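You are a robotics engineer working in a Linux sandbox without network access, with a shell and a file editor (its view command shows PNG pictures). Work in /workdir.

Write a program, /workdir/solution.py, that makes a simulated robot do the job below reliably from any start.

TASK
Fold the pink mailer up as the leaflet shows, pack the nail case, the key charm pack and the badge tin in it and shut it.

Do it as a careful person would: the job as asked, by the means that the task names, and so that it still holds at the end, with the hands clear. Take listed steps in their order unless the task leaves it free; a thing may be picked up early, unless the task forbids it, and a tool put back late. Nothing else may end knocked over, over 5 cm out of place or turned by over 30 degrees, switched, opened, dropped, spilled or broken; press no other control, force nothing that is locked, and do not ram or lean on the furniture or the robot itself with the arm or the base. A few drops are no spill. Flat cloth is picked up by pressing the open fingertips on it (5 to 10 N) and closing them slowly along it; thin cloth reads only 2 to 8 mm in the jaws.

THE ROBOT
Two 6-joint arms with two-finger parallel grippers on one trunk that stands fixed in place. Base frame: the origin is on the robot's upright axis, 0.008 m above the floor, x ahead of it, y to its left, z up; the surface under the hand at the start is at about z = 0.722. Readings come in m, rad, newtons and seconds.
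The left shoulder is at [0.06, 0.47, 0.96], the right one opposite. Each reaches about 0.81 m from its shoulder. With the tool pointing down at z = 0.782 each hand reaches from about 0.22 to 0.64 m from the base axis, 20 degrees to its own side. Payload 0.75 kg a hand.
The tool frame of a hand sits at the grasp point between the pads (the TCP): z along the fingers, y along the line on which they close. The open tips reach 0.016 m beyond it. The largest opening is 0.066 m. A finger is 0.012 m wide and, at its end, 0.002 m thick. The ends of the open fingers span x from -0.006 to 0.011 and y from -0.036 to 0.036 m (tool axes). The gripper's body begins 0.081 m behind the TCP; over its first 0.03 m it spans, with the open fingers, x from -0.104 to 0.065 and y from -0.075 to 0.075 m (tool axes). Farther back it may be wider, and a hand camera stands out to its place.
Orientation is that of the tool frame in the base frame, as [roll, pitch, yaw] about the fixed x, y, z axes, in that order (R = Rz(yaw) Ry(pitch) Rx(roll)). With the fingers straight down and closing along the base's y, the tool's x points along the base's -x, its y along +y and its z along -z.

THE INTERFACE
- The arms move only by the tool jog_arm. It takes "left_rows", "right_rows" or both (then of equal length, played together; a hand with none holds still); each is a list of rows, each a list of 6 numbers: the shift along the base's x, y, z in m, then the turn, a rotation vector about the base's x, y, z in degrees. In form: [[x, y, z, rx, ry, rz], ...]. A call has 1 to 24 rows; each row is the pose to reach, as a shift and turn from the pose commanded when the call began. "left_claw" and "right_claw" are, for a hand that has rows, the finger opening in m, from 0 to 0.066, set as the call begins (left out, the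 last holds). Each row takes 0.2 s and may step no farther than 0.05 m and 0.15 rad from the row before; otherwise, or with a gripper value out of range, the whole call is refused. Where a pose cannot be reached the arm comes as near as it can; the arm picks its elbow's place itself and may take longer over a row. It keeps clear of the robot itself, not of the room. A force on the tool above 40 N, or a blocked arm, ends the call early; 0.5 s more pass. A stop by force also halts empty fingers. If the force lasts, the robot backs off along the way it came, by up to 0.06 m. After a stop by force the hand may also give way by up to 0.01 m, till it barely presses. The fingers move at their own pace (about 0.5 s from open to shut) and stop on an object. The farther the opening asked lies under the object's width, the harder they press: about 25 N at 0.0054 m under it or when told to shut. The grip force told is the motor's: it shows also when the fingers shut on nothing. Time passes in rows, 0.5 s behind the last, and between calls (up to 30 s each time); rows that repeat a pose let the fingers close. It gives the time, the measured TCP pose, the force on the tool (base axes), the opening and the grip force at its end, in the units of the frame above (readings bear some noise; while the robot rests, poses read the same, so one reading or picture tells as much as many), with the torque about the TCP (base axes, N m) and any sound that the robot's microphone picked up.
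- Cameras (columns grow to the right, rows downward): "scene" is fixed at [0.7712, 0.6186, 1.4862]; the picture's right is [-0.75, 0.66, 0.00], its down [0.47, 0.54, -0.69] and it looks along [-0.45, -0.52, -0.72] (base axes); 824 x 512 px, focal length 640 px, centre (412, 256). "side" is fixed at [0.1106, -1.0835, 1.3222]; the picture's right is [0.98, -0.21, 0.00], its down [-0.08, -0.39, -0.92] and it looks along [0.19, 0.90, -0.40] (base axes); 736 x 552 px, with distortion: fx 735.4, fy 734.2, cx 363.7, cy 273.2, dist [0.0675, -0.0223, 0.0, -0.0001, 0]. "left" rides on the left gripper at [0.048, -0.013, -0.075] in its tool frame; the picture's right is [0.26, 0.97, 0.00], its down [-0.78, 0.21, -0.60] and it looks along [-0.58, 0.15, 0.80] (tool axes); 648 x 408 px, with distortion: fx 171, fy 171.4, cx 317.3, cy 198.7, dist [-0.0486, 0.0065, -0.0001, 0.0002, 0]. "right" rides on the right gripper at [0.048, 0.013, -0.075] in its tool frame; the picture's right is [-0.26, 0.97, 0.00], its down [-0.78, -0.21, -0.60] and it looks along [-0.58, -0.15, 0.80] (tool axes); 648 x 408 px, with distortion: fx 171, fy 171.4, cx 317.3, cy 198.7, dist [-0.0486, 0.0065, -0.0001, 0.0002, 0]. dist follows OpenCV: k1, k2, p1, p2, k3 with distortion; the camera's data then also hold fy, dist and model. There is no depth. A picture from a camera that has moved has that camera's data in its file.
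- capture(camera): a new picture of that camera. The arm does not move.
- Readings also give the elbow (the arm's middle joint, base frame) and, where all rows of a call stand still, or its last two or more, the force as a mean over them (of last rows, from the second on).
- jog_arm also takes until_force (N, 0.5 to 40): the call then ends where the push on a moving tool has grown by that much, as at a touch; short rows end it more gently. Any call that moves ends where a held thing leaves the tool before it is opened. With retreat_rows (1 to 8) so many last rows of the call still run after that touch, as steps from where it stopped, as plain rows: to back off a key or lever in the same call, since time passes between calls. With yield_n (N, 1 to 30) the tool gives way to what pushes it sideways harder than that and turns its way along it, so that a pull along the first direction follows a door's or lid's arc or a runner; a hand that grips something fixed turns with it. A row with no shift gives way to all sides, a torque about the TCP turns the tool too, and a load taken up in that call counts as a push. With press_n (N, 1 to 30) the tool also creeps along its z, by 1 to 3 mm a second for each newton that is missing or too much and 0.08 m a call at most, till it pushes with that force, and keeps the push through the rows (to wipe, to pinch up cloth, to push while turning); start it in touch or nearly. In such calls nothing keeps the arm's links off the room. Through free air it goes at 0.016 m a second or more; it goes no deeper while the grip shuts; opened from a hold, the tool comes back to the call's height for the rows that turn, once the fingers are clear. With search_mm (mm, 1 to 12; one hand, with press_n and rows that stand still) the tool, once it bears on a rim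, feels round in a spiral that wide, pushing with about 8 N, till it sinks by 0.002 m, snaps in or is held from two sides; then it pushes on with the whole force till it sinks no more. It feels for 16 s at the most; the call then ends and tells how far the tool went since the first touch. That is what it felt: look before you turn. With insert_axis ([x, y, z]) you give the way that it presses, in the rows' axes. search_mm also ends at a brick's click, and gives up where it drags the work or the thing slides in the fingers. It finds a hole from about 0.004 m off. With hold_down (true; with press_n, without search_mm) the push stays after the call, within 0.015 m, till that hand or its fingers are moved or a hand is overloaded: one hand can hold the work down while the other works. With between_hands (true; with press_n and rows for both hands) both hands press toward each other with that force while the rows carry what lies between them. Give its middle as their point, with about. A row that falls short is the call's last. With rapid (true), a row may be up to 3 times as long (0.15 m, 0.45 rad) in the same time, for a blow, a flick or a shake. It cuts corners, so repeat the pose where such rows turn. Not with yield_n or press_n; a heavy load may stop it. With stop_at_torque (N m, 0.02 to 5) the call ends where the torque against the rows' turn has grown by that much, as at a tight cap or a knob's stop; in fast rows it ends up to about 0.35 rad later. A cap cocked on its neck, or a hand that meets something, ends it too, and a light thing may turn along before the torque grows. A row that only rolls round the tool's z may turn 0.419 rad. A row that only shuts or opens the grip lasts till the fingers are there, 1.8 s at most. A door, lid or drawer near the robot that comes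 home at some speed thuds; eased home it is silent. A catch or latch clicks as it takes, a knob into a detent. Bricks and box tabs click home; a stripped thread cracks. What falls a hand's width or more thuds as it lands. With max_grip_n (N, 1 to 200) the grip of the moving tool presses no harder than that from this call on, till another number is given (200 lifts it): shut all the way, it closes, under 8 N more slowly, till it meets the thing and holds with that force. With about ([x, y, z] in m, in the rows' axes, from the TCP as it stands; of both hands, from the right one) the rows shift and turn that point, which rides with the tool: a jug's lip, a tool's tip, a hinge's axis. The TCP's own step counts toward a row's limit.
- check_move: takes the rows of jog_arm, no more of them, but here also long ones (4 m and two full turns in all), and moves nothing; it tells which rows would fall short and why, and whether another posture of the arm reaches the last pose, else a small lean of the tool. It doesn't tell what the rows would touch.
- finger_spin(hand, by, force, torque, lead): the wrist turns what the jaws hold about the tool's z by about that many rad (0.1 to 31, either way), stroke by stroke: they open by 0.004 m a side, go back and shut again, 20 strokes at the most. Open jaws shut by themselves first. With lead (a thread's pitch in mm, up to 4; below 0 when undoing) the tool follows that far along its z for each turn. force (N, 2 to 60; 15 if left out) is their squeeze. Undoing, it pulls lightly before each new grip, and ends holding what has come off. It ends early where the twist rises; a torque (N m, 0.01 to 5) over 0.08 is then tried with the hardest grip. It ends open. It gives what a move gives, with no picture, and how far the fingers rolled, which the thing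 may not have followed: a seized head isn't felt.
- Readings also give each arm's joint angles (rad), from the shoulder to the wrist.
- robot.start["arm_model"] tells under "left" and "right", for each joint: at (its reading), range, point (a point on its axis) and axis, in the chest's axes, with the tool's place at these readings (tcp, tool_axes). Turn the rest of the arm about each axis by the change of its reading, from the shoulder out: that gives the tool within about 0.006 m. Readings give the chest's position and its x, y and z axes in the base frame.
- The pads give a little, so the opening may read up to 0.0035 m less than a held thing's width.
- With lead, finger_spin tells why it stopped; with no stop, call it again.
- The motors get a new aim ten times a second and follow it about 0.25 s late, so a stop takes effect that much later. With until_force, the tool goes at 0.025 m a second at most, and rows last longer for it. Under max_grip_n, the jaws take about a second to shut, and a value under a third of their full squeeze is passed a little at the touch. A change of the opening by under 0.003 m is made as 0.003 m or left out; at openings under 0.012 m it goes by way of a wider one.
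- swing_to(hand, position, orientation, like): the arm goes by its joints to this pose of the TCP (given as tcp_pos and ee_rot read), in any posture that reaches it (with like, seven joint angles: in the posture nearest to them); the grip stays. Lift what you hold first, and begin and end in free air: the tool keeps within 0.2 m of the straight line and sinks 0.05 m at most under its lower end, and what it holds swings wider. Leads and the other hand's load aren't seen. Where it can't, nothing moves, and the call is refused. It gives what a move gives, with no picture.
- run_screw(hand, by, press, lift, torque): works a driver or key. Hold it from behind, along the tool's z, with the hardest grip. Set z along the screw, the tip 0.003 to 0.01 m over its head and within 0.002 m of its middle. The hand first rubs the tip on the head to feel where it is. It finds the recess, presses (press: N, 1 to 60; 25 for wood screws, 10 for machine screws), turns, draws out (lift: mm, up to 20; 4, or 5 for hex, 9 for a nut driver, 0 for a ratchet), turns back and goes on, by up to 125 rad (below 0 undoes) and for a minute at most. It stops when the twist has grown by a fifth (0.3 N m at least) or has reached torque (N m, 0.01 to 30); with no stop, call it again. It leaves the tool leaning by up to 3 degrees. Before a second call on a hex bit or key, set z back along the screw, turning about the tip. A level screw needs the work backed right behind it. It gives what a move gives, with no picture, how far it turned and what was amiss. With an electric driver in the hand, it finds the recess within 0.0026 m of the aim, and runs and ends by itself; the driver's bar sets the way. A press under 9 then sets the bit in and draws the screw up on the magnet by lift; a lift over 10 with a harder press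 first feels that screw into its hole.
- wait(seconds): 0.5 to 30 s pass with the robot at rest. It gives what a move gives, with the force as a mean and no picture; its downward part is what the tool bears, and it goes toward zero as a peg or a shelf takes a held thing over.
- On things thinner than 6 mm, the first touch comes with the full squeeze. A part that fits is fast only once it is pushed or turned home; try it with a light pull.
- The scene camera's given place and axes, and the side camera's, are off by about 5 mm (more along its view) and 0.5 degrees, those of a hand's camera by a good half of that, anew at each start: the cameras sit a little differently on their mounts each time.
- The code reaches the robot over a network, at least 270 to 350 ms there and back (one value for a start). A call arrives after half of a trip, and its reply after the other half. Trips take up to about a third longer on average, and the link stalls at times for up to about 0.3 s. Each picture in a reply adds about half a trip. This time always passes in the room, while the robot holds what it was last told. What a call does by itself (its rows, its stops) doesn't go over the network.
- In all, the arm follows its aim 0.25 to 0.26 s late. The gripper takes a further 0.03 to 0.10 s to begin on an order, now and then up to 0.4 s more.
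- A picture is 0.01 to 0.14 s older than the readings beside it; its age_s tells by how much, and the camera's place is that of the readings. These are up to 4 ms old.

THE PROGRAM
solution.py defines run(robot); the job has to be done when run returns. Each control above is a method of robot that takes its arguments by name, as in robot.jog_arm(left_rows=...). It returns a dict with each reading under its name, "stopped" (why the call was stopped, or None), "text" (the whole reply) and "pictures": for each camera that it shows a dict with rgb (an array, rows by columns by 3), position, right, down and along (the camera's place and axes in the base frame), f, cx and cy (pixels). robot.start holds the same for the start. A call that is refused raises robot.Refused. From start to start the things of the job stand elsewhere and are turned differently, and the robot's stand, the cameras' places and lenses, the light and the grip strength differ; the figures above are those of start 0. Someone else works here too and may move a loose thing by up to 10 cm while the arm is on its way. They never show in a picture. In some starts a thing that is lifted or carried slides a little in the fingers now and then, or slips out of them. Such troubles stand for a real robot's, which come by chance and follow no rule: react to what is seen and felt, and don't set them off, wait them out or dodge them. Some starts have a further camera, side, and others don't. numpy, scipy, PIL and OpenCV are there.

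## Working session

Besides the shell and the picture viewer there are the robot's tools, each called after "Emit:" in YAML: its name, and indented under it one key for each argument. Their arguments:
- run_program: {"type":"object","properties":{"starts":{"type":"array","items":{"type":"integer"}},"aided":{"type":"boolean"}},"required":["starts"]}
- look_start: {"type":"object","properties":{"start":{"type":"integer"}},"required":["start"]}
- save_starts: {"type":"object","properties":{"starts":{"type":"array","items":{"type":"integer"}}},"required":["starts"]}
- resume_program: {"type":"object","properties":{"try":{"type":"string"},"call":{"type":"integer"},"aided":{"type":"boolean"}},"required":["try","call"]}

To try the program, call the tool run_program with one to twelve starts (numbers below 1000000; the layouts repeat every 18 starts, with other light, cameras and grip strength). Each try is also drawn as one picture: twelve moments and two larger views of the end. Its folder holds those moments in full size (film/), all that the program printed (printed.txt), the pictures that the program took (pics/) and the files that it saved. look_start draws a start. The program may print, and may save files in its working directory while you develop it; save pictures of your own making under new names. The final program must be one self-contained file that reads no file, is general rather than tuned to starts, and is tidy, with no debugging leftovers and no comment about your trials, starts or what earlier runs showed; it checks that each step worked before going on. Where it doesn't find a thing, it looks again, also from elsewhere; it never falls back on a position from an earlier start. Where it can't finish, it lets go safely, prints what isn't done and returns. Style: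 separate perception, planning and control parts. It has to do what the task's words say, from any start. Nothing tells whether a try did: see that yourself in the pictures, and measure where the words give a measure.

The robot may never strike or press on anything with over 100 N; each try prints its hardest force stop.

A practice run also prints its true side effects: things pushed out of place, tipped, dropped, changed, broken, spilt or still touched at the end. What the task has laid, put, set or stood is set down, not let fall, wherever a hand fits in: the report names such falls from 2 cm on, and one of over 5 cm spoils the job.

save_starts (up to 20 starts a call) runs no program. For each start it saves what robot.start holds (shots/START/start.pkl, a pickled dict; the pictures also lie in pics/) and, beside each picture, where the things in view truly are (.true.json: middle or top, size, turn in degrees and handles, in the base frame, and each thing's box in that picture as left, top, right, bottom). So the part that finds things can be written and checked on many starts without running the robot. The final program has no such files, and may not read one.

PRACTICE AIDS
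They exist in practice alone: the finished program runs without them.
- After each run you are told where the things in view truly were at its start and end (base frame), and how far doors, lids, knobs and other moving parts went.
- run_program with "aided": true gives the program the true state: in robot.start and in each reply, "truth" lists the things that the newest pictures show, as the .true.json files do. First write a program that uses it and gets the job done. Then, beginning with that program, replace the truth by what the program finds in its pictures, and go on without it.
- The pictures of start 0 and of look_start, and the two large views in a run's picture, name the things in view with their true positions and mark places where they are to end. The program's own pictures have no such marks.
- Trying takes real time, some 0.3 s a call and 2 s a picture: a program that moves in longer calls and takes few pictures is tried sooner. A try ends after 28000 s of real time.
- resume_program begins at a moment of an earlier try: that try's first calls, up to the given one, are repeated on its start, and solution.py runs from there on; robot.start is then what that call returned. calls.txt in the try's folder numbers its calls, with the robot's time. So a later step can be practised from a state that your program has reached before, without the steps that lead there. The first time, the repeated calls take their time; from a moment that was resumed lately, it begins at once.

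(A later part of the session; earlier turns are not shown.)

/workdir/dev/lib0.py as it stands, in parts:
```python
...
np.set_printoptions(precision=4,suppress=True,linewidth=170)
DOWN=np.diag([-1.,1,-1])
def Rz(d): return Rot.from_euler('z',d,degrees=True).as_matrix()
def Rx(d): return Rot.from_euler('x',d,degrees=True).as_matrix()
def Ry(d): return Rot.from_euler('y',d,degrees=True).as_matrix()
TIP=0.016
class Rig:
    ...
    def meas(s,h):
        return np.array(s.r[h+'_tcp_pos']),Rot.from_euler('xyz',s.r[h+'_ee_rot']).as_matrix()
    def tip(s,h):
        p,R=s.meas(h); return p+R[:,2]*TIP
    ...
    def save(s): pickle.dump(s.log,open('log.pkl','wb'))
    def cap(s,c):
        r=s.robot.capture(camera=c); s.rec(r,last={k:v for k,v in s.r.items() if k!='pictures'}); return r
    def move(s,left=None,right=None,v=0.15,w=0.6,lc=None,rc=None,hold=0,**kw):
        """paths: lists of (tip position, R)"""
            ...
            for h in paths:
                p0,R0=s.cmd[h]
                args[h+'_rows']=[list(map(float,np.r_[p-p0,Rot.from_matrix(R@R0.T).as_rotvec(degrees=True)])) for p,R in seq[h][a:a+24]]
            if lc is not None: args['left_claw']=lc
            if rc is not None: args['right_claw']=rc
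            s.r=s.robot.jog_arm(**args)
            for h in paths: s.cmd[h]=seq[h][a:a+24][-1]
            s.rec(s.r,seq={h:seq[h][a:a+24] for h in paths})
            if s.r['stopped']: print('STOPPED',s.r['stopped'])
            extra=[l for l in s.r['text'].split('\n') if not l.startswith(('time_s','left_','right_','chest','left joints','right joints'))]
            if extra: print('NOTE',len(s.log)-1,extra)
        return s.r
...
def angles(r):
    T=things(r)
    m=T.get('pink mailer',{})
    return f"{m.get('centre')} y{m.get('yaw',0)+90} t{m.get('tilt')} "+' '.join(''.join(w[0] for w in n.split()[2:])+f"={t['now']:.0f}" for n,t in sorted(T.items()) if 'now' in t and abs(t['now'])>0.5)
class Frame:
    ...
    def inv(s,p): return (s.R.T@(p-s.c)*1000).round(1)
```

Emit:
run_program:
  starts: [3,8]
  aided: true

```text
start 3: the program ran to its end; ended at 157 s after 104 calls; force stops 0; side effects: none; picture: runs/003_start3/film.png
truly, at the start (base frame, m): pink mailer middle [0.429, 0.0, 0.732], turned -79.0 degrees; nail case middle [0.432, -0.332, 0.739], turned -39.0 degrees; pink mailer inside top [0.433, 0.0, 0.734], turned -79.0 degrees; key charm pack middle [0.616, -0.343, 0.74], turned -143.0 degrees; badge tin middle [0.4, 0.413, 0.74], turned -73.0 degrees; pink mailer left outer wall middle [0.404, 0.127, 0.732], turned to -0.0 degrees (shut 90.0, open 0.0); pink mailer left wall top middle [0.397, 0.161, 0.732], turned to 0.0 degrees (shut 90.0, open 0.0); pink mailer left front ear middle [0.318, 0.101, 0.732], turned to -0.0 degrees (shut 90.0, open 0.0); pink mailer left back ear middle [0.493, 0.136, 0.732], turned to 0.0 degrees (shut 90.0, open 0.0); pink mailer left inner wall middle [0.39, 0.195, 0.732], turned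 to 0.0 degrees (shut 90.0, open 0.0); pink mailer front wall middle [0.341, -0.018, 0.732], turned to 0.0 degrees (shut 90.0, open 0.0); pink mailer back wall middle [0.518, 0.017, 0.732], turned to -0.0 degrees (shut 90.0, open 0.0); pink mailer left lid wing middle [0.584, 0.143, 0.732], turned to 0.0 degrees (shut 90.0, open 0.0); pink mailer lid middle [0.605, 0.035, 0.732], turned to -0.0 degrees (shut 90.0, open 0.0); pink mailer right front ear middle [0.365, -0.137, 0.732], turned to -0.0 degrees (shut 90.0, open 0.0); pink mailer right outer wall middle [0.455, -0.128, 0.732], turned to -0.0 degrees (shut 90.0, open 0.0)
truly, at the end (base frame, m): pink mailer middle [0.429, 0.0, 0.732], turned -79.0 degrees; nail case middle [0.432, -0.332, 0.739], turned -39.0 degrees; pink mailer inside top [0.433, 0.0, 0.734], turned -79.0 degrees; key charm pack middle [0.616, -0.343, 0.74], turned -143.0 degrees; badge tin middle [0.4, 0.413, 0.74], turned -73.0 degrees; pink mailer right front ear middle [0.365, -0.137, 0.732], turned to -0.0 degrees (shut 90.0, open 0.0); pink mailer right inner wall middle [0.468, -0.196, 0.732], turned to 0.0 degrees (shut 90.0, open 0.0); pink mailer right wall top middle [0.461, -0.162, 0.732], turned to 0.0 degrees (shut 90.0, open 0.0); pink mailer right outer wall middle [0.455, -0.128, 0.732], turned to -0.0 degrees (shut 90.0, open 0.0); pink mailer front wall middle [0.341, -0.018, 0.732], turned to 0.0 degrees (shut 90.0, open 0.0); pink mailer right back ear middle [0.54, -0.102, 0.732], turned to 0.0 degrees (shut 90.0, open 0.0); pink mailer left inner wall middle [0.39, 0.195, 0.732], turned to 0.0 degrees (shut 90.0, open 0.0)
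truly, parts that move: pink mailer left outer wall turns from 90 (shut) to 0 (open) degrees: -0 at the start, -0 to -0 on the way, -0 at the end; pink mailer left wall top turns from 90 (shut) to 0 (open) degrees: 0 at the start, 0 to 0 on the way, 0 at the end; pink mailer left front ear turns from 90 (shut) to 0 (open) degrees: -0 at the start, -0 to -0 on the way, -0 at the end; pink mailer left back ear turns from 90 (shut) to 0 (open) degrees: 0 at the start, 0 to 0 on the way, 0 at the end; pink mailer left inner wall turns from 90 (shut) to 0 (open) degrees: 0 at the start, 0 to 0 on the way, 0 at the end; pink mailer front wall turns from 90 (shut) to 0 (open) degrees: 0 at the start, 0 to 0 on the way, 0 at the end; pink mailer back wall turns from 90 (shut) to 0 (open) degrees: -0 at the start, -0 to -0 on the way, -0 at the end; pink mailer left lid wing turns from 90 (shut) to 0 (open) degrees: 0 at the start, 0 to 0 on the way, 0 at the end
NOTE 2 ['left hand out of reach, approached as far as the arm can: row 4 (row 4: joint 2 at its end (1 is at the shoulder); short by 0.009 m and 0.0 rad)']
NOTE 11 ['left hand out of reach, approached as far as the arm can: row 7 (row 7: the arm is stretched; short by 0.012 m and 0.122 rad)']
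NOTE 54 ['right hand out of reach, approached as far as the arm can: row 14 (row 14: the arm is stretched; short by 0.016 m and 0.0 rad)']
NOTE 57 ['right hand out of reach, approached as far as the arm can: row 4 (row 4: joint 2 at its end (1 is at the shoulder); short by 0.024 m and 0.0 rad)']
NOTE 61 ['right hand out of reach, approached as far as the arm can: row 2 (row 2: joint 2 at its end (1 is at the shoulder); short by 0.009 m and 0.087 rad)']

start 8: the program ran to its end; ended at 170 s after 104 calls; force stops 0; side effects: none; picture: runs/003_start8/film.png
truly, at the start (base frame, m): pink mailer middle [0.322, 0.01, 0.737], turned -88.0 degrees; nail case middle [0.356, -0.318, 0.744], turned 114.0 degrees; pink mailer inside top [0.326, 0.01, 0.739], turned -88.0 degrees; key charm pack middle [0.466, -0.349, 0.745], turned 92.0 degrees; badge tin middle [0.431, 0.263, 0.745], turned 9.0 degrees; pink mailer right inner wall middle [0.33, -0.189, 0.737], turned to 0.0 degrees (shut 90.0, open 0.0); pink mailer right wall top middle [0.328, -0.155, 0.737], turned to 0.0 degrees (shut 90.0, open 0.0); pink mailer right outer wall middle [0.327, -0.12, 0.737], turned to -0.0 degrees (shut 90.0, open 0.0); pink mailer front wall middle [0.232, 0.006, 0.737], turned to -0.0 degrees (shut 90.0, open 0.0); pink mailer right front ear middle [0.238, -0.115, 0.737], turned to -0.0 degrees (shut 90.0, open 0.0); pink mailer left front ear middle [0.228, 0.127, 0.737], turned to -0.0 degrees (shut 90.0, open 0.0); pink mailer left outer wall middle [0.316, 0.14, 0.737], turned to -0.0 degrees (shut 90.0, open 0.0); pink mailer right back ear middle [0.416, -0.108, 0.737], turned to 0.0 degrees (shut 90.0, open 0.0); pink mailer left wall top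 middle [0.315, 0.175, 0.737], turned to 0.0 degrees (shut 90.0, open 0.0); pink mailer back wall middle [0.412, 0.014, 0.737], turned to -0.0 degrees (shut 90.0, open 0.0); pink mailer left back ear middle [0.406, 0.135, 0.737], turned to 0.0 degrees (shut 90.0, open 0.0)
truly, at the end (base frame, m): pink mailer middle [0.322, 0.01, 0.737], turned -88.0 degrees; nail case middle [0.356, -0.318, 0.744], turned 114.0 degrees; pink mailer inside top [0.326, 0.01, 0.739], turned -88.0 degrees; key charm pack middle [0.466, -0.349, 0.745], turned 92.0 degrees; badge tin middle [0.431, 0.263, 0.745], turned 9.0 degrees; pink mailer right inner wall middle [0.33, -0.189, 0.737], turned to 0.0 degrees (shut 90.0, open 0.0); pink mailer right wall top middle [0.328, -0.155, 0.737], turned to 0.0 degrees (shut 90.0, open 0.0); pink mailer right outer wall middle [0.327, -0.12, 0.737], turned to -0.0 degrees (shut 90.0, open 0.0); pink mailer right front ear middle [0.238, -0.115, 0.737], turned to -0.0 degrees (shut 90.0, open 0.0); pink mailer right back ear middle [0.416, -0.108, 0.737], turned to 0.0 degrees (shut 90.0, open 0.0); pink mailer right lid wing middle [0.506, -0.093, 0.737], turned to 0.0 degrees (shut 90.0, open 0.0); pink mailer left inner wall middle [0.314, 0.209, 0.737], turned to 0.0 degrees (shut 90.0, open 0.0); pink mailer front wall middle [0.232, 0.006, 0.737], turned to -0.0 degrees (shut 90.0, open 0.0); pink mailer back wall middle [0.412, 0.014, 0.737], turned to -0.0 degrees (shut 90.0, open 0.0); pink mailer left wall top middle [0.315, 0.175, 0.737], turned to 0.0 degrees (shut 90.0, open 0.0); pink mailer lid middle [0.501, 0.017, 0.737], turned to -0.0 degrees (shut 90.0, open 0.0)
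truly, parts that move: pink mailer right inner wall turns from 90 (shut) to 0 (open) degrees: 0 at the start, 0 to 0 on the way, 0 at the end; pink mailer right wall top turns from 90 (shut) to 0 (open) degrees: 0 at the start, 0 to 0 on the way, 0 at the end; pink mailer right outer wall turns from 90 (shut) to 0 (open) degrees: -0 at the start, -0 to -0 on the way, -0 at the end; pink mailer front wall turns from 90 (shut) to 0 (open) degrees: -0 at the start, -0 to -0 on the way, -0 at the end; pink mailer right front ear turns from 90 (shut) to 0 (open) degrees: -0 at the start, -0 to -0 on the way, -0 at the end; pink mailer left front ear turns from 90 (shut) to 0 (open) degrees: -0 at the start, -0 to -0 on the way, -0 at the end; pink mailer left outer wall turns from 90 (shut) to 0 (open) degrees: -0 at the start, -0 to -0 on the way, -0 at the end; pink mailer right back ear turns from 90 (shut) to 0 (open) degrees: 0 at the start, 0 to 0 on the way, 0 at the end
NOTE 11 ['left hand out of reach, approached as far as the arm can: row 8 (row 8: the arm is stretched; short by 0.008 m and 0.087 rad)']
NOTE 61 ['right hand out of reach, approached as far as the arm can: row 6 (row 6: joint 2 at its end (1 is at the shoulder); short by 0.009 m and 0.087 rad)']
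```

```bash
cd /workdir; ls runs runs/*start3
```

```text
runs:
002_start0
003_start3
003_start8

runs/003_start3:
calls.txt
film
film.png
log.pkl
pics
printed.txt
solution.py
```

```bash
cd /workdir && cat > dev/kin.py <<'E'
import numpy as np
from scipy.spatial.transform import Rotation as Rot
IDX=[0,1,3,4,5,6]
def rod(a,t):
    K=np.array([[0,-a[2],a[1]],[a[2],0,-a[0]],[-a[1],a[0],0]])
    return np.eye(3)+np.sin(t)*K+(1-np.cos(t))*K@K
class Kin:
    def __init__(s,m,chest):
        s.at=np.array(m['at'])[IDX]; s.pt=np.array(m['point'])[IDX]+chest; s.ax=np.array(m['axis'])[IDX]; s.ax/=np.linalg.norm(s.ax,axis=1)[:,None]
        s.tcp=np.array(m['tcp'])+chest; s.R0=Rot.from_matrix(np.array(m['tool_axes']).T).as_matrix(); s.rng=np.array(m['range'])[IDX]
    def fk(s,q,full=False):
        R=np.eye(3);t=np.zeros(3);P=[];A=[]
        for i in range(6):
            P.append(R@s.pt[i]+t);A.append(R@s.ax[i])
            Ri=rod(s.ax[i],q[i]-s.at[i]); t=t+R@(s.pt[i]-Ri@s.pt[i]); R=R@Ri
        p=R@s.tcp+t;P=np.array(P);A=np.array(A)
        J=np.vstack([np.cross(A,p-P).T,A.T])
        if full: return p,R@s.R0,J,P,A
        return p,R@s.R0,J
    def ik(s,p,R,q):
        q=np.array(q,float)
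        for i in range(30):
            p1,R1,J=s.fk(q)
            e=np.r_[p-p1,Rot.from_matrix(R@R1.T).as_rotvec()]
            if abs(e).max()<1e-7: break
            d=np.linalg.solve(J.T@J+1e-6*np.eye(6),J.T@e); q+=d*min(1,0.4/abs(d).max())
        return q
E
cat > dev/a1.py <<'E'
import sys,pickle;sys.path.insert(0,'dev')
from kin import *
np.set_printoptions(precision=2,suppress=True,linewidth=200)
L=pickle.load(open(sys.argv[1]+'/log.pkl','rb'))
st=L[0]['r']
K={h:Kin(st['arm_model'][h],np.array([0,0,.96])) for h in ('left','right')}
p,R,J,P,A=K['right'].fk(np.zeros(6),True);print(p*1000,R,P*1000,A)
print(type(st['truth']))
n=0
for e in L[1:]:
    if 'seq' not in e: continue
    r=e['r']
    for h in e['seq']:
        if h!='right': continue
        q=np.array(r[h+'_joint angles'])[IDX]
        pm,Rm=np.array(r[h+'_tcp_pos']),Rot.from_euler('xyz',r[h+'_ee_rot']).as_matrix()
        p,R,J=K[h].fk(q)
        qc=K[h].ik(*e['cmd'][h],q)
        qp=K[h].ik(*e['seq'][h][max(-5,-len(e['seq'][h]))],q)
        tau=J.T@np.r_[r.get(h+'_mean force',r[h+'_ft_force']),r[h+'_torque']]
        print((pm-p)*1000,(pm-e['cmd'][h][0])*1000,((q-qc)*1000).round(),np.sign(qc-qp).astype(int),tau)
E
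python3 dev/a1.py runs/003_start8
```

```text
[ 119.48 -469.98 1759.71] [[ 1. -0. -0.]
 [ 0.  1. -0.]
 [ 0.  0.  1.]] [[  60.   -470.    911.9 ]
 [  60.   -470.    960.  ]
 [ 119.53 -469.96 1259.96]
 [ 119.47 -470.   1459.95]
 [ 119.53 -469.99 1559.99]
 [ 119.58 -470.03 1664.7 ]] [[ 0.  0.  1.]
 [-0.  1.  0.]
 [-0.  1.  0.]
 [ 0. -0.  1.]
 [-0.  1.  0.]
 [ 0. -0.  1.]]
<class 'list'>
[ 0.17  0.03 -0.08] [ 2.2  1.8 -5.5] [ 5. 25. -5. -0.  1.  5.] [-1 -1  1 -1 -1 -1] [ 0.22 -0.37 -4.63  0.13 -2.37  0.02]
[ 0.72 -0.22  0.43] [-2.74 -3.4  -5.29] [  1.  -6.  30.  -1. -12.  -0.] [ 1  1 -1  1  1  1] [-0.29  2.86  6.48 -0.03  4.34  0.01]
[-0.63 -0.09 -0.61] [-1.49 -6.64 -5.84] [ -4. -21.  59.  -4. -30.  -1.] [ 1  1 -1  1  1  1] [-0.09  3.69  7.26  0.04  5.68 -0.07]
[-0.03 -0.29 -0.2 ] [ -5.49  -6.99 -23.61] [  0.  32.  21.  -3. -11.  -1.] [-1 -1  1 -1 -1 -1] [ 0.36 -1.58 -6.87  0.03 -5.31 -0.02]
[-0.39  0.24 -0.08] [ -9.11 -38.05 -21.27] [-42.  18.   0.  44. -76. 479.] [ 1 -1 -1 -1  1 -1] [ 0.79 -1.77  0.9   0.33  3.26  0.02]
[-0.1  -0.24 -0.24] [ -7.88 -43.03 -47.  ] [-87.   9. 192. 229. -33. 199.] [-1 -1  1  1 -1 -1] [-1.8   1.5  -3.83  0.59 -2.7  -0.04]
[-0.01 -0.47  0.22] [ -6.36 -46.02 -29.52] [ -64. -141.  366.   64. -248.  368.] [ 1  1 -1 -1  1  1] [ 0.98  1.42  5.63 -0.5   3.42  0.03]
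[-0.06  0.15 -0.3 ] [ -1.57 -41.36 -25.67] [ -76.  -50.  209.   75. -122.  316.] [-1  1  1  1 -1 -1] [-0.46 -2.53 -2.26  0.71 -0.53 -0.01]
[0.08 0.3  0.44] [-10.14 -43.03 -40.18] [-110.   58.  100.  128.   15.  276.] [-1 -1  1  1 -1 -1] [-1.15  0.82 -4.17  0.62 -2.56 -0.03]
[-0.23 -0.06 -0.03] [ -6.41 -45.55 -31.63] [ -60. -349.  800.   76. -465.  401.] [ 1  1 -1 -1  1  1] [ 0.83  3.2   6.27 -0.06  5.25  0.01]
[ 0.2  -0.46  0.01] [ -7.29 -43.23 -43.14] [ -32.  -76.  301.  -57. -256.  534.] [-1 -1  1 -1  1  1] [ 0.92 -0.01 -5.25 -0.05 -4.04 -0.  ]
[ 0.07 -0.14 -0.3 ] [ -7.7  -44.31 -30.82] [-81. -29. 199. 114. -47. 312.] [-1  1 -1  1  1 -1] [ 2.24  0.56  4.51 -0.74  3.09 -0.01]
[-0.42 -0.39 -0.37] [ -8.57 -42.28 -38.32] [-97.  40. 158. 346.  36.  63.] [-1 -1  1  1 -1  1] [-1.09  2.15 -2.72  0.52 -1.26 -0.08]
[ 0.   -0.3  -0.01] [ -6.85 -46.97 -28.71] [ -64. -112.  313.   17. -255.  418.] [ 1  1 -1 -1  1  1] [ 0.25  1.29  5.31 -0.24  3.03  0.01]
[ 0.19  0.13 -0.06] [ -9.41 -43.63 -31.23] [-77. -43. 236.  90. -71. 302.] [-1  1 -1  1  1 -1] [ 3.    0.22  4.21 -1.24  2.97 -0.02]
[ 0.26 -0.03  0.43] [ -7.22 -44.79 -47.6 ] [-55.   0. 223. 489. -34. -39.] [ 1 -1  1  1 -1  1] [-1.75  2.45 -2.76  0.37 -1.34 -0.11]
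[ 0.   -0.07 -0.3 ] [ -7.32 -43.55 -29.24] [-85.  -4. 168. 202.  17. 220.] [-1  1 -1 -1  1 -1] [ 2.4  -0.2   3.94 -0.7   2.4   0.09]
[ 0.13 -0.22  0.02] [ -5.58 -42.46 -41.51] [-104.   41.  142.  289.  103.  124.] [ 1 -1  1  1 -1 -1] [-1.53  2.05 -2.9   0.61 -1.52 -0.05]
[ 0.42 -0.3  -0.18] [ -7.34 -43.32 -29.63] [ -58. -128.  348.   -0. -273.  434.] [-1  1 -1 -1  1  1] [ 0.5   1.82  5.8  -0.01  3.64 -0.04]
[ 0.09  0.03 -0.36] [ -8.26 -43.23 -29.91] [-87.   3. 162. 260.  53. 162.] [-1  1  1  1  1 -1] [ 1.92 -0.92  2.85 -0.69  1.6  -0.06]
[-0.33  0.07 -0.42] [ -6.47 -44.63 -42.88] [ -66.   29.  180.  691.  -84. -239.] [-1 -1  1 -1 -1  1] [-1.11  2.93 -2.26  0.28 -0.87  0.03]
[-0.54 -0.2  -0.72] [ -6.21 -44.64 -32.62] [ -69.  -89.  320.  156. -163.  288.] [ 1  1 -1 -1  1 -1] [ 1.78  1.04  5.19 -0.58  3.54  0.06]
[ 0.49 -0.02  0.47] [-12.24 -45.24 -48.5 ] [-69.   9. 218. 295. -85. 134.] [-1 -1  1  1 -1  1] [-1.18  1.97 -3.37  0.49 -2.21 -0.1 ]
[-0.09 -0.22 -0.34] [ -5.  -40.5 -39.7] [ -68.  -95.  253.   -6. -192.  445.] [ 1 -1 -1 -1  1  1] [-0.18  2.9   2.66 -0.05 -0.03 -0.02]
```

```bash
cd /workdir && cat > dev/mont.py <<'E'
import sys,glob,cv2,numpy as np
def montage(ims,cols,out,labels=None):
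    h=max(i.shape[0] for i in ims);w=max(i.shape[1] for i in ims)
    M=np.zeros((h*((len(ims)+cols-1)//cols),w*cols,3),np.uint8)
    for k,i in enumerate(ims):
        y,x=k//cols*h,k%cols*w
        M[y:y+i.shape[0],x:x+i.shape[1]]=i
        if labels: cv2.putText(M,labels[k],(x+3,y+14),0,0.5,(0,255,255),1,cv2.LINE_AA)
    cv2.imwrite(out,M)
if __name__=='__main__':
    cols=int(sys.argv[1]);sc=float(sys.argv[2]);fs=sys.argv[3:]
    crop=None
    if ',' in fs[0]: crop=list(map(int,fs[0].split(',')));fs=fs[1:]
    ims=[cv2.imread(f) for f in fs]
    if crop: ims=[i[crop[1]:crop[3],crop[0]:crop[2]] for i in ims]
    ims=[cv2.resize(i,None,fx=sc,fy=sc,interpolation=cv2.INTER_AREA if sc<1 else cv2.INTER_CUBIC) for i in ims]
    montage(ims,cols,'/workdir/view/a.png',[f.split('/')[-3][-9:]+' '+f.split('/')[-1][:-4] for f in fs])
E
python3 dev/mont.py 2 1 $(ls runs/003_start8/pics/*right.png | sed -n '2,5p')
```

```text
(no output)
```

View /workdir/view/a.png

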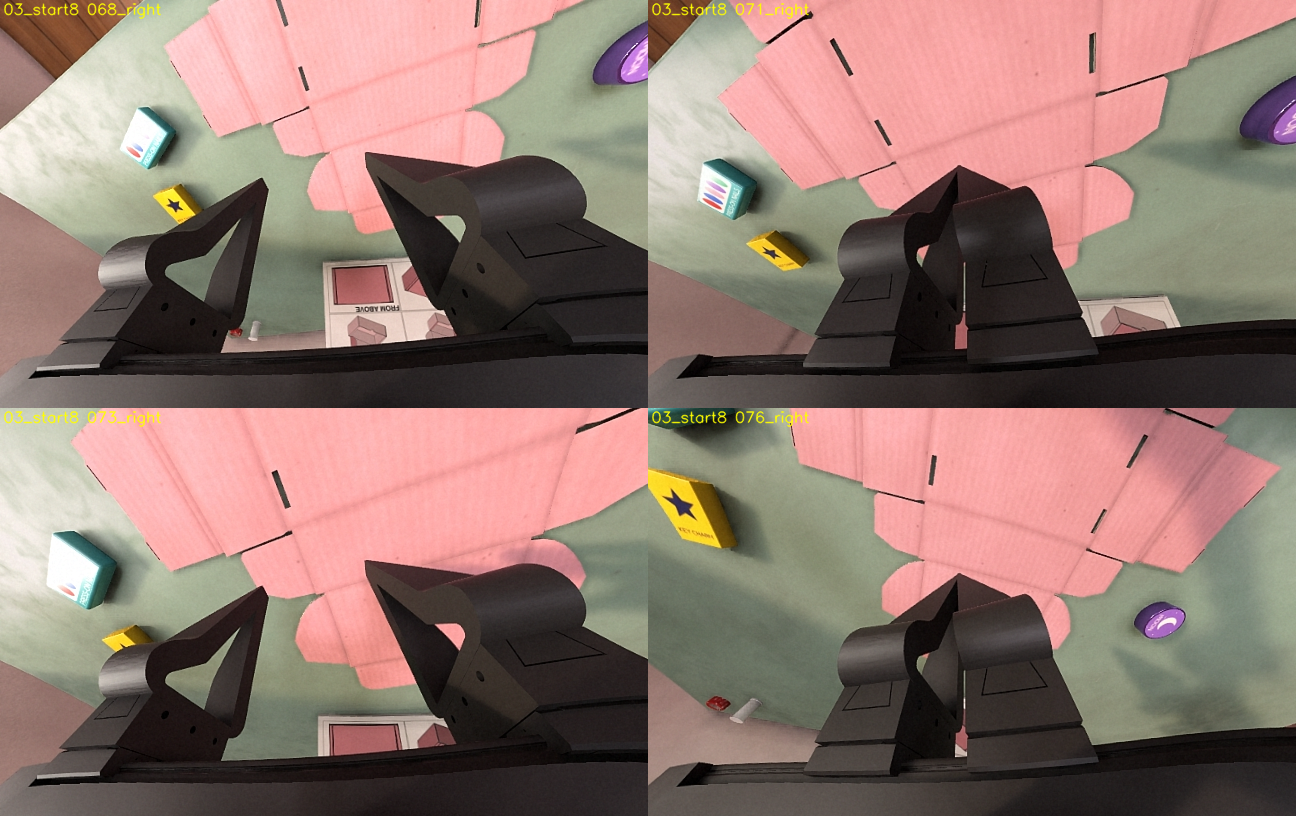

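```bash
cd /workdir && cat > dev/e2.py <<'E'
def run(robot):
    g=Rig(robot); F=Frame(robot.start)
    def show(t): print(t,'L',F.inv(g.tip('left')),'R',F.inv(g.tip('right')+off(g.meas('right')[1])),g.r['right_ft_force'],angles(g.r))
    op=0.03
    def off(R): return -R[:,1]*op/2
    def RP(u,v,z,R):
        p,RR=F(u,v,z,R); return (p-off(RR),RR)
    try:
        RL=Rx(-30)@DOWN
        for name,u,vh,L,tilt,hu in (('wing',195,87,54,15,170),('ear',85,95,55,40,85),('side',0,98.4,130,25,0)):
            RR=Rx(tilt)@DOWN
            g.move(left=F(hu,20,60,RL),right=RP(u,-vh-L-15,60,RR),lc=0,rc=op)
            g.move(left=F(hu,20,-15,RL),right=RP(u,-vh-L-15,-8,RR),v=0.06); g.cap('right'); show(name)
            g.move(right=RP(u,-vh-L+10,-4,RR),v=0.03); g.cap('right');show('in')
            for a in (20,45,70,90):
                r=L-10 if a<50 else 44
                g.move(right=RP(u,-vh-r*np.cos(np.radians(a)),8+r*np.sin(np.radians(a)),RR),v=0.04); show(a)
                if a in(20,90): g.cap('side')
            g.move(right=[RP(u,-vh-L-20,60,RR),RP(u,-vh-L-20,140,RR)]); show('rel')
            g.r=robot.wait(seconds=10); show('10s'); g.cap('side')
            g.move(left=F(hu,20,60,RL))
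    finally: g.save()
E
cat dev/lib0.py dev/e2.py > solution.py
```

```text
(no output)
```

Emit:
run_program:
  starts: [6]
  aided: true

```text
start 6: the program ran to its end; ended at 89 s after 45 calls; force stops 1, the hardest at 40 N; side effects: none; picture: runs/004_start6/film.png
truly, at the start (base frame, m): pink mailer middle [0.29, 0.016, 0.74], turned -80.0 degrees; nail case middle [0.225, -0.367, 0.747], turned -12.0 degrees; pink mailer inside top [0.294, 0.017, 0.742], turned -80.0 degrees; key charm pack middle [0.538, -0.194, 0.748], turned 133.0 degrees; badge tin middle [0.325, 0.452, 0.748], turned -134.0 degrees; pink mailer left back ear middle [0.356, 0.151, 0.74], turned to 0.0 degrees (shut 90.0, open 0.0); pink mailer left outer wall middle [0.266, 0.144, 0.74], turned to -0.0 degrees (shut 90.0, open 0.0); pink mailer left wall top middle [0.26, 0.179, 0.74], turned to 0.0 degrees (shut 90.0, open 0.0); pink mailer left inner wall middle [0.254, 0.212, 0.74], turned to 0.0 degrees (shut 90.0, open 0.0); pink mailer back wall middle [0.379, 0.032, 0.74], turned to -0.0 degrees (shut 90.0, open 0.0); pink mailer left lid wing middle [0.447, 0.157, 0.74], turned to 0.0 degrees (shut 90.0, open 0.0); pink mailer left front ear middle [0.18, 0.12, 0.74], turned to -0.0 degrees (shut 90.0, open 0.0); pink mailer lid middle [0.466, 0.048, 0.74], turned to -0.0 degrees (shut 90.0, open 0.0); pink mailer front wall middle [0.201, 0.0, 0.74], turned to 0.0 degrees (shut 90.0, open 0.0); pink mailer right inner wall middle [0.325, -0.18, 0.74], turned to 0.0 degrees (shut 90.0, open 0.0); pink mailer right wall top middle [0.319, -0.146, 0.74], turned to 0.0 degrees (shut 90.0, open 0.0)
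truly, at the end (base frame, m): pink mailer middle [0.297, 0.007, 0.74], turned -80.0 degrees; nail case middle [0.225, -0.367, 0.747], turned -12.0 degrees; pink mailer inside top [0.301, 0.008, 0.742], turned -80.0 degrees; key charm pack middle [0.538, -0.194, 0.748], turned 133.0 degrees; badge tin middle [0.325, 0.452, 0.748], turned -134.0 degrees; pink mailer front wall middle [0.209, -0.009, 0.74], turned to 0.0 degrees (shut 90.0, open 0.0); pink mailer left outer wall middle [0.274, 0.135, 0.74], turned to 0.0 degrees (shut 90.0, open 0.0); pink mailer back wall middle [0.386, 0.024, 0.74], turned to -0.0 degrees (shut 90.0, open 0.0); pink mailer left front ear middle [0.188, 0.11, 0.74], turned to 0.0 degrees (shut 90.0, open 0.0); pink mailer left wall top middle [0.267, 0.169, 0.74], turned to 0.0 degrees (shut 90.0, open 0.0); pink mailer left back ear middle [0.363, 0.143, 0.74], turned to 0.1 degrees (shut 90.0, open 0.0); pink mailer right inner wall middle [0.333, -0.189, 0.74], turned to -0.0 degrees (shut 90.0, open 0.0); pink mailer left inner wall middle [0.261, 0.203, 0.74], turned to 0.0 degrees (shut 90.0, open 0.0); pink mailer right outer wall middle [0.321, -0.121, 0.74], turned to 0.0 degrees (shut 90.0, open 0.0); pink mailer right wall top middle [0.327, -0.155, 0.74], turned to -0.0 degrees (shut 90.0, open 0.0); pink mailer right front ear middle [0.231, -0.128, 0.74], turned to 0.0 degrees (shut 90.0, open 0.0)
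truly, parts that move: pink mailer left back ear turns from 90 (shut) to 0 (open) degrees: 0 at the start, 0 to 0.1 on the way, 0.1 at the end; pink mailer left outer wall turns from 90 (shut) to 0 (open) degrees: -0 at the start, -0 to -0 on the way, 0 at the end; pink mailer left wall top turns from 90 (shut) to 0 (open) degrees: 0 at the start, 0 to 0 on the way, 0 at the end; pink mailer left inner wall turns from 90 (shut) to 0 (open) degrees: 0 at the start, 0 to 0 on the way, 0 at the end; pink mailer back wall turns from 90 (shut) to 0 (open) degrees: -0 at the start, -0 to -0 on the way, -0 at the end; pink mailer left lid wing turns from 90 (shut) to 0 (open) degrees: 0 at the start, 0 to 0.1 on the way, 0.1 at the end; pink mailer left front ear turns from 90 (shut) to 0 (open) degrees: -0 at the start, -0 to -0 on the way, 0 at the end; pink mailer lid turns from 90 (shut) to 0 (open) degrees: -0 at the start, -0 to -0 on the way, 0 at the end
74] y10.0 t0 
NOTE 14 ['stops so far: 1, the hardest at 40 N']
NOTE 15 ['stops so far: 1, the hardest at 40 N']
NOTE 16 ['stops so far: 1, the hardest at 40 N']
ear L [90.  11.1 17.6] R [  87.1 -185.9   10.4] [-0.4, -0.1, 6.3] [0.297, 0.007, 0.74] y10.0 t0 
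NOTE 18 ['stops so far: 1, the hardest at 40 N']
in L [90.  11.1 17.3] R [  84.9 -164.6   11.2] [-11.4, -8.7, 6.4] [0.297, 0.007, 0.74] y10.0 t0 
NOTE 20 ['stops so far: 1, the hardest at 40 N']
20 L [90.  11.1 17.3] R [  79.5 -164.1   18. ] [-3.0, -1.9, -9.9] [0.297, 0.007, 0.74] y10.0 t0 
NOTE 22 ['stops so far: 1, the hardest at 40 N']
45 L [90.  11.1 17.3] R [  79.4 -153.1   34.2] [-2.3, -1.6, -8.7] [0.297, 0.007, 0.74] y10.0 t0 
NOTE 23 ['stops so far: 1, the hardest at 40 N']
70 L [90.  11.1 17.3] R [  80.3 -136.1   43.4] [-1.5, -2.2, -9.1] [0.297, 0.007, 0.74] y10.0 t0 
NOTE 24 ['stops so far: 1, the hardest at 40 N']
90 L [90.  11.1 17.3] R [  80.4 -121.5   50.1] [-3.9, -4.1, -4.9] [0.297, 0.007, 0.74] y10.0 t0 
NOTE 26 ['stops so far: 1, the hardest at 40 N']
rel L [90.  11.1 17.3] R [  83.6 -192.5  135.9] [-2.7, 0.3, -10.5] [0.297, 0.007, 0.74] y10.0 t0 
10s L [90.  11.1 17.2] R [  83.7 -192.5  136.4] [-2.0, 1.0, -9.8] [0.297, 0.007, 0.74] y10.0 t0 
NOTE 28 ['stops so far: 1, the hardest at 40 N']
NOTE 29 ['stops so far: 1, the hardest at 40 N']
NOTE 30 ['stops so far: 1, the hardest at 40 N']
side L [ 6.7  9.8 20.3] R [   5.1 -263.6   11.5] [2.2, 0.3, 6.1] [0.297, 0.007, 0.74] y10.0 t0 
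NOTE 32 ['stops so far: 1, the hardest at 40 N']
in L [ 6.6  9.9 19.9] R [   0.5 -241.7   13.7] [-9.1, -7.1, 5.6] [0.297, 0.007, 0.74] y10.0 t0 
NOTE 34 ['stops so far: 1, the hardest at 40 N']
20 L [ 6.6  9.9 19.9] R [  -4.  -237.2   52.5] [-1.7, -1.9, -11.2] [0.297, 0.007, 0.74] y10.0 t0 
NOTE 36 ['stops so far: 1, the hardest at 40 N']
45 L [ 6.5  9.9 19.9] R [  -2.  -208.5   94.9] [-1.1, -0.5, -11.5] [0.297, 0.007, 0.74] y10.0 t0 
NOTE 37 ['stops so far: 1, the hardest at 40 N']
70 L [ 6.5 10.  19.9] R [   0.6 -137.9   64.7] [-8.4, -10.4, 4.7] [0.297, 0.007, 0.74] y10.0 t0 
NOTE 38 ['stops so far: 1, the hardest at 40 N']
90 L [ 6.5 10.  19.9] R [   1.4 -123.1   66.7] [-9.2, -11.5, 2.2] [0.297, 0.007, 0.74] y10.0 t0 
NOTE 40 ['stops so far: 1, the hardest at 40 N']
rel L [ 6.5 10.  19.9] R [  -2.8 -270.7  143.2] [-0.8, 0.0, -11.4] [0.297, 0.007, 0.74] y10.0 t0 
10s L [ 6.5 10.  19.9] R [  -2.8 -270.7  143.7] [0.0, -0.1, -12.0] [0.297, 0.007, 0.74] y10.0 t0 
NOTE 42 ['stops so far: 1, the hardest at 40 N']
```

```bash
cd /workdir; d=$(ls -d runs/* | tail -1); cat $d/printed.txt; python3 dev/mont.py 3 1 150,150,650,480 $(ls $d/pics/*side.png | tail -n +2)
```

```text
wing L [172.3  13.6   8.2] R [ 193.3 -156.7    0.7] [-1.6, -1.3, 15.8] [0.297, 0.007, 0.74] y10.0 t0 
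STOPPED stopped in row 4 (right hand): the force on the tool passed its limit at 40 N (the readings are from after the stop); the commanded pose is now the measured one
NOTE 4 ['stops so far: 1, the hardest at 40 N', 'stopped in row 4 (right hand): the force on the tool passed its limit at 40 N (the readings are from after the stop); the commanded pose is now the measured one']
in L [172.5  13.1   8.7] R [ 195.7 -153.1    1.2] [19.7, 14.6, 3.1] [0.298, 0.007, 0.74] y10.0 t0 
NOTE 6 ['stops so far: 1, the hardest at 40 N']
20 L [172.6  13.2   9. ] R [ 187.9 -156.1    6.1] [-0.2, -0.9, -9.1] [0.298, 0.007, 0.74] y10.0 t0 
NOTE 8 ['stops so far: 1, the hardest at 40 N']
45 L [172.6  13.2   9. ] R [ 188.6 -146.6   22.2] [-2.0, -2.2, -8.9] [0.298, 0.007, 0.74] y10.0 t0 
NOTE 9 ['stops so far: 1, the hardest at 40 N']
70 L [172.6  13.2   9. ] R [ 192.3 -128.2   45.9] [-13.5, -11.2, -3.1] [0.298, 0.007, 0.74] y10.0 t0 
NOTE 10 ['stops so far: 1, the hardest at 40 N']
90 L [172.6  13.2   9. ] R [ 196.8 -111.8   63.7] [-25.0, -20.7, 1.2] [0.298, 0.007, 0.74] y10.0 t0 
NOTE 12 ['stops so far: 1, the hardest at 40 N']
rel L [172.6  13.2   9.1] R [ 193.  -182.8  124.5] [-3.0, -1.8, -8.9] [0.298, 0.007, 0.74] y10.0 t0 
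10s L [172.6  13.2   9.1] R [ 193.8 -183.   126. ] [-3.0, -1.3, -8.2] [0.298, 0.007, 0.74] y10.0 t0 
NOTE 14 ['stops so far: 1, the hardest at 40 N']
NOTE 15 ['stops so far: 1, the hardest at 40 N']
NOTE 16 ['stops so far: 1, the hardest at 40 N']
ear L [90.  11.1 17.6] R [  87.1 -185.9   10.4] [-0.4, -0.1, 6.3] [0.297, 0.007, 0.74] y10.0 t0 
NOTE 18 ['stops so far: 1, the hardest at 40 N']
in L [90.  11.1 17.3] R [  84.9 -164.6   11.2] [-11.4, -8.7, 6.4] [0.297, 0.007, 0.74] y10.0 t0 
NOTE 20 ['stops so far: 1, the hardest at 40 N']
20 L [90.  11.1 17.3] R [  79.5 -164.1   18. ] [-3.0, -1.9, -9.9] [0.297, 0.007, 0.74] y10.0 t0 
NOTE 22 ['stops so far: 1, the hardest at 40 N']
45 L [90.  11.1 17.3] R [  79.4 -153.1   34.2] [-2.3, -1.6, -8.7] [0.297, 0.007, 0.74] y10.0 t0 
NOTE 23 ['stops so far: 1, the hardest at 40 N']
70 L [90.  11.1 17.3] R [  80.3 -136.1   43.4] [-1.5, -2.2, -9.1] [0.297, 0.007, 0.74] y10.0 t0 
NOTE 24 ['stops so far: 1, the hardest at 40 N']
90 L [90.  11.1 17.3] R [  80.4 -121.5   50.1] [-3.9, -4.1, -4.9] [0.297, 0.007, 0.74] y10.0 t0 
NOTE 26 ['stops so far: 1, the hardest at 40 N']
rel L [90.  11.1 17.3] R [  83.6 -192.5  135.9] [-2.7, 0.3, -10.5] [0.297, 0.007, 0.74] y10.0 t0 
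10s L [90.  11.1 17.2] R [  83.7 -192.5  136.4] [-2.0, 1.0, -9.8] [0.297, 0.007, 0.74] y10.0 t0 
NOTE 28 ['stops so far: 1, the hardest at 40 N']
NOTE 29 ['stops so far: 1, the hardest at 40 N']
NOTE 30 ['stops so far: 1, the hardest at 40 N']
side L [ 6.7  9.8 20.3] R [   5.1 -263.6   11.5] [2.2, 0.3, 6.1] [0.297, 0.007, 0.74] y10.0 t0 
NOTE 32 ['stops so far: 1, the hardest at 40 N']
in L [ 6.6  9.9 19.9] R [   0.5 -241.7   13.7] [-9.1, -7.1, 5.6] [0.297, 0.007, 0.74] y10.0 t0 
NOTE 34 ['stops so far: 1, the hardest at 40 N']
20 L [ 6.6  9.9 19.9] R [  -4.  -237.2   52.5] [-1.7, -1.9, -11.2] [0.297, 0.007, 0.74] y10.0 t0 
NOTE 36 ['stops so far: 1, the hardest at 40 N']
45 L [ 6.5  9.9 19.9] R [  -2.  -208.5   94.9] [-1.1, -0.5, -11.5] [0.297, 0.007, 0.74] y10.0 t0 
NOTE 37 ['stops so far: 1, the hardest at 40 N']
70 L [ 6.5 10.  19.9] R [   0.6 -137.9   64.7] [-8.4, -10.4, 4.7] [0.297, 0.007, 0.74] y10.0 t0 
NOTE 38 ['stops so far: 1, the hardest at 40 N']
90 L [ 6.5 10.  19.9] R [   1.4 -123.1   66.7] [-9.2, -11.5, 2.2] [0.297, 0.007, 0.74] y10.0 t0 
NOTE 40 ['stops so far: 1, the hardest at 40 N']
rel L [ 6.5 10.  19.9] R [  -2.8 -270.7  143.2] [-0.8, 0.0, -11.4] [0.297, 0.007, 0.74] y10.0 t0 
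10s L [ 6.5 10.  19.9] R [  -2.8 -270.7  143.7] [0.0, -0.1, -12.0] [0.297, 0.007, 0.74] y10.0 t0 
NOTE 42 ['stops so far: 1, the hardest at 40 N']
```

View /workdir/view/a.png

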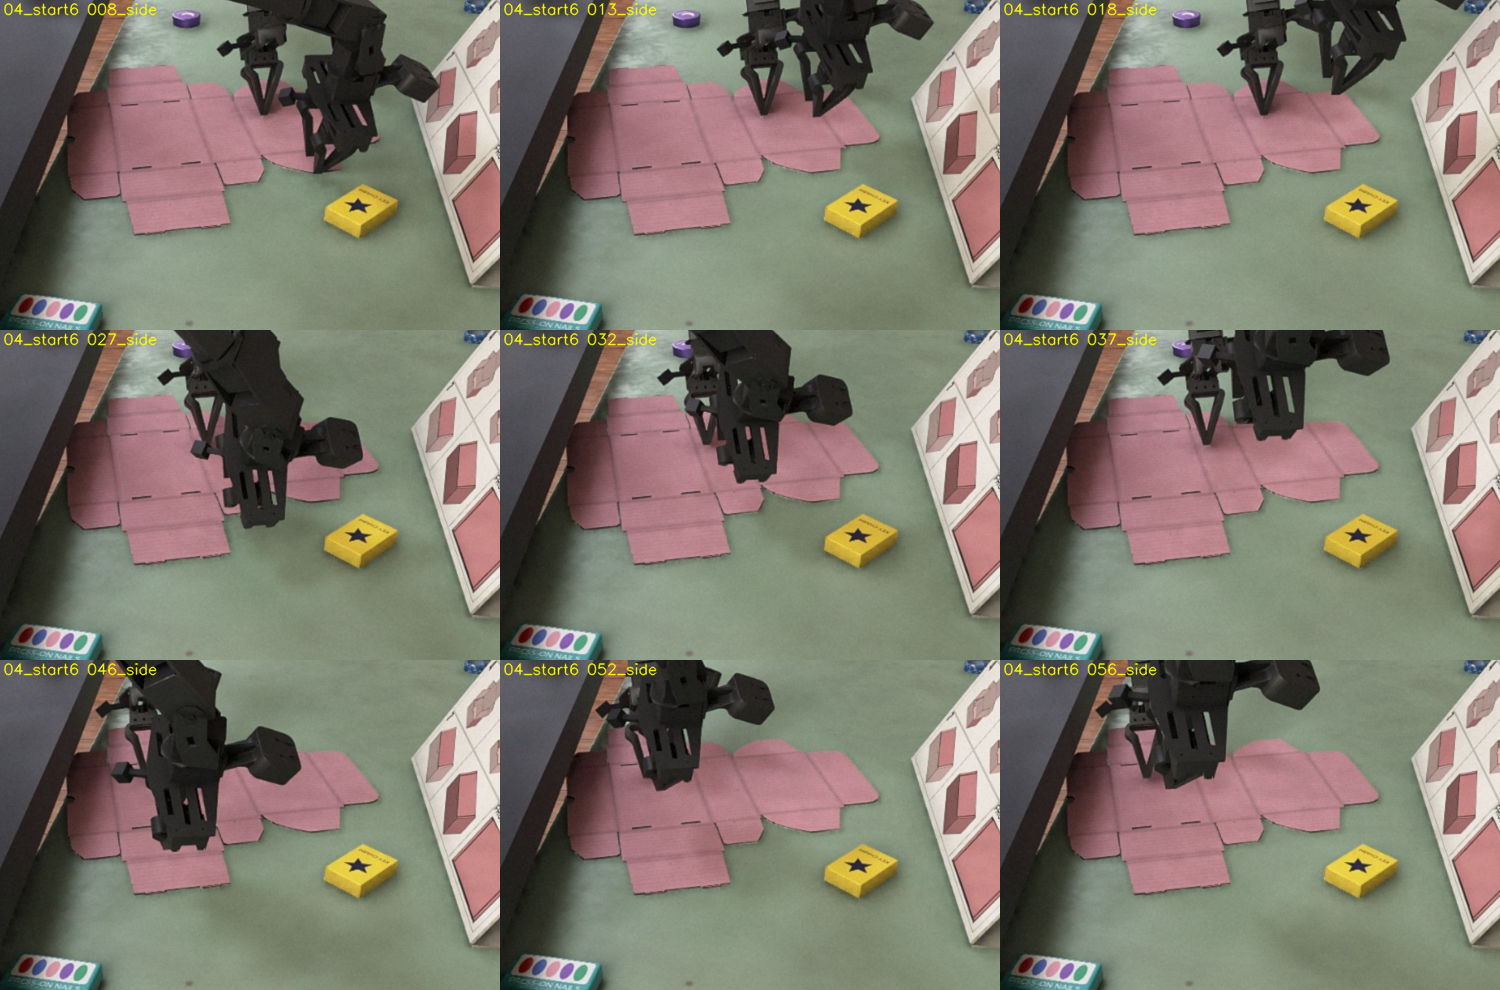

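```bash
cd /workdir && python3 - <<'E'
s=open('dev/lib0.py').read()
s=s.replace("""            if s.r['stopped']: print('STOPPED',s.r['stopped'])
""","""            if s.r['stopped']:
                for h in s.cmd: s.cmd[h]=s.meas(h)
""").replace("'left joints','right joints'))]","'left joints','right joints','stops so'))]")
s=s.replace("DOWN=np.diag","_out=open('out.txt','w')\ndef print(*a):\n    _out.write(' '.join(map(str,a))+'\\n'); _out.flush()\nDOWN=np.diag")
s+='''
def reach(h,tip,R):
    w=tip-R[:,2]*(0.1997+TIP)-[0.06,0.47 if h=='left' else -0.47,0.96]
    d=np.linalg.norm(w); a=np.hypot(0.05955,0.3); b=0.3
    if d>0.595: return False
    q2=np.arctan2(np.hypot(w[0],w[1]),w[2])-np.arccos((a*a+d*d-b*b)/(2*a*d))-np.arctan2(0.05955,0.3)
    return q2<1.15
'''
open('dev/lib0.py','w').write(s)
E
cat > dev/e3.py <<'E'
def run(robot):
    g=Rig(robot); F=Frame(robot.start)
    rng=np.random.default_rng(int(F.c[0]*1000))
    try:
        for h,o,sg in (('left','right',1),('right','left',-1)):
            g.move(**{o:(np.array([0.33,-sg*0.42,1.0]),DOWN)})
            for i in range(24):
                while True:
                    R=Rx(rng.uniform(-50,15)*sg)@Ry(rng.uniform(-15,25))@Rz(rng.uniform(-100,30)*sg)@DOWN
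                    if i<3: R=DOWN
                    p=F(rng.uniform(30,140),rng.uniform(-60,160)*sg,rng.uniform(60,150))[0]
                    if reach(h,p,R): break
                g.move(**{h:(p,R)},hold=2,**{h[0]+'c':[0.066,0.0][i%2]})
                g.cap(h)
            p=F(60,sg*60,60)[0]
            g.move(**{h:(p,DOWN)},hold=2,**{h[0]+'c':0})
            for ax in (2,0,1):
                for k,d in enumerate([-1]*7+[1]*14+[-1]*14):
                    p=p+np.eye(3)[ax]*0.0015*d
                    g.move(**{h:(p,DOWN)})
                    if k%7==6: g.cap(h)
            g.move(**{h:(np.array([0.33,sg*0.2,1.0]),DOWN)})
    finally: g.save()
E
cat dev/lib0.py dev/e3.py > solution.py
```

```text
(no output)
```

Emit:
run_program:
  starts: [11]
  aided: true

```text
start 11: the program ran to its end; ended at 436 s after 342 calls; force stops 0; side effects: none; picture: runs/005_start11/film.png
truly, at the start (base frame, m): pink mailer middle [0.329, -0.038, 0.727], turned -92.0 degrees; nail case middle [0.423, -0.422, 0.734], turned -85.0 degrees; pink mailer inside top [0.333, -0.038, 0.728], turned -92.0 degrees; key charm pack middle [0.515, -0.44, 0.734], turned -65.0 degrees; badge tin middle [0.293, 0.294, 0.734], turned 176.0 degrees; pink mailer left outer wall middle [0.334, 0.092, 0.727], turned to -0.0 degrees (shut 90.0, open 0.0); pink mailer left wall top middle [0.335, 0.127, 0.727], turned to 0.0 degrees (shut 90.0, open 0.0); pink mailer left back ear middle [0.423, 0.08, 0.727], turned to 0.0 degrees (shut 90.0, open 0.0); pink mailer left front ear middle [0.245, 0.087, 0.727], turned to -0.0 degrees (shut 90.0, open 0.0); pink mailer left inner wall middle [0.336, 0.161, 0.727], turned to 0.0 degrees (shut 90.0, open 0.0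); pink mailer back wall middle [0.42, -0.041, 0.727], turned to -0.0 degrees (shut 90.0, open 0.0); pink mailer right inner wall middle [0.323, -0.237, 0.727], turned to 0.0 degrees (shut 90.0, open 0.0); pink mailer front wall middle [0.239, -0.034, 0.727], turned to 0.0 degrees (shut 90.0, open 0.0); pink mailer right wall top middle [0.324, -0.202, 0.727], turned to 0.0 degrees (shut 90.0, open 0.0); pink mailer right back ear middle [0.414, -0.162, 0.727], turned to 0.0 degrees (shut 90.0, open 0.0); pink mailer left lid wing middle [0.513, 0.066, 0.727], turned to 0.0 degrees (shut 90.0, open 0.0)
truly, at the end (base frame, m): pink mailer middle [0.329, -0.038, 0.727], turned -92.0 degrees; nail case middle [0.423, -0.422, 0.734], turned -85.0 degrees; pink mailer inside top [0.333, -0.038, 0.728], turned -92.0 degrees; key charm pack middle [0.515, -0.44, 0.734], turned -65.0 degrees; badge tin middle [0.293, 0.294, 0.734], turned 176.0 degrees; pink mailer right wall top middle [0.324, -0.202, 0.727], turned to 0.0 degrees (shut 90.0, open 0.0); pink mailer right outer wall middle [0.325, -0.167, 0.727], turned to -0.0 degrees (shut 90.0, open 0.0); pink mailer right inner wall middle [0.323, -0.237, 0.727], turned to 0.0 degrees (shut 90.0, open 0.0); pink mailer right back ear middle [0.414, -0.162, 0.727], turned to 0.0 degrees (shut 90.0, open 0.0); pink mailer right front ear middle [0.236, -0.156, 0.727], turned to -0.0 degrees (shut 90.0, open 0.0); pink mailer right lid wing middle [0.506, -0.154, 0.727], turned to 0.0 degrees (shut 90.0, open 0.0); pink mailer back wall middle [0.42, -0.041, 0.727], turned to -0.0 degrees (shut 90.0, open 0.0); pink mailer front wall middle [0.239, -0.034, 0.727], turned to 0.0 degrees (shut 90.0, open 0.0); pink mailer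 lid middle [0.509, -0.044, 0.727], turned to -0.0 degrees (shut 90.0, open 0.0); pink mailer left inner wall middle [0.336, 0.161, 0.727], turned to 0.0 degrees (shut 90.0, open 0.0); pink mailer left outer wall middle [0.334, 0.092, 0.727], turned to -0.0 degrees (shut 90.0, open 0.0)
truly, parts that move: pink mailer left outer wall turns from 90 (shut) to 0 (open) degrees: -0 at the start, -0 to -0 on the way, -0 at the end; pink mailer left wall top turns from 90 (shut) to 0 (open) degrees: 0 at the start, 0 to 0 on the way, 0 at the end; pink mailer left back ear turns from 90 (shut) to 0 (open) degrees: 0 at the start, 0 to 0 on the way, 0 at the end; pink mailer left front ear turns from 90 (shut) to 0 (open) degrees: -0 at the start, -0 to -0 on the way, -0 at the end; pink mailer left inner wall turns from 90 (shut) to 0 (open) degrees: 0 at the start, 0 to 0 on the way, 0 at the end; pink mailer back wall turns from 90 (shut) to 0 (open) degrees: -0 at the start, -0 to -0 on the way, -0 at the end; pink mailer right inner wall turns from 90 (shut) to 0 (open) degrees: 0 at the start, 0 to 0 on the way, 0 at the end; pink mailer front wall turns from 90 (shut) to 0 (open) degrees: 0 at the start, 0 to 0 on the way, 0 at the end
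```

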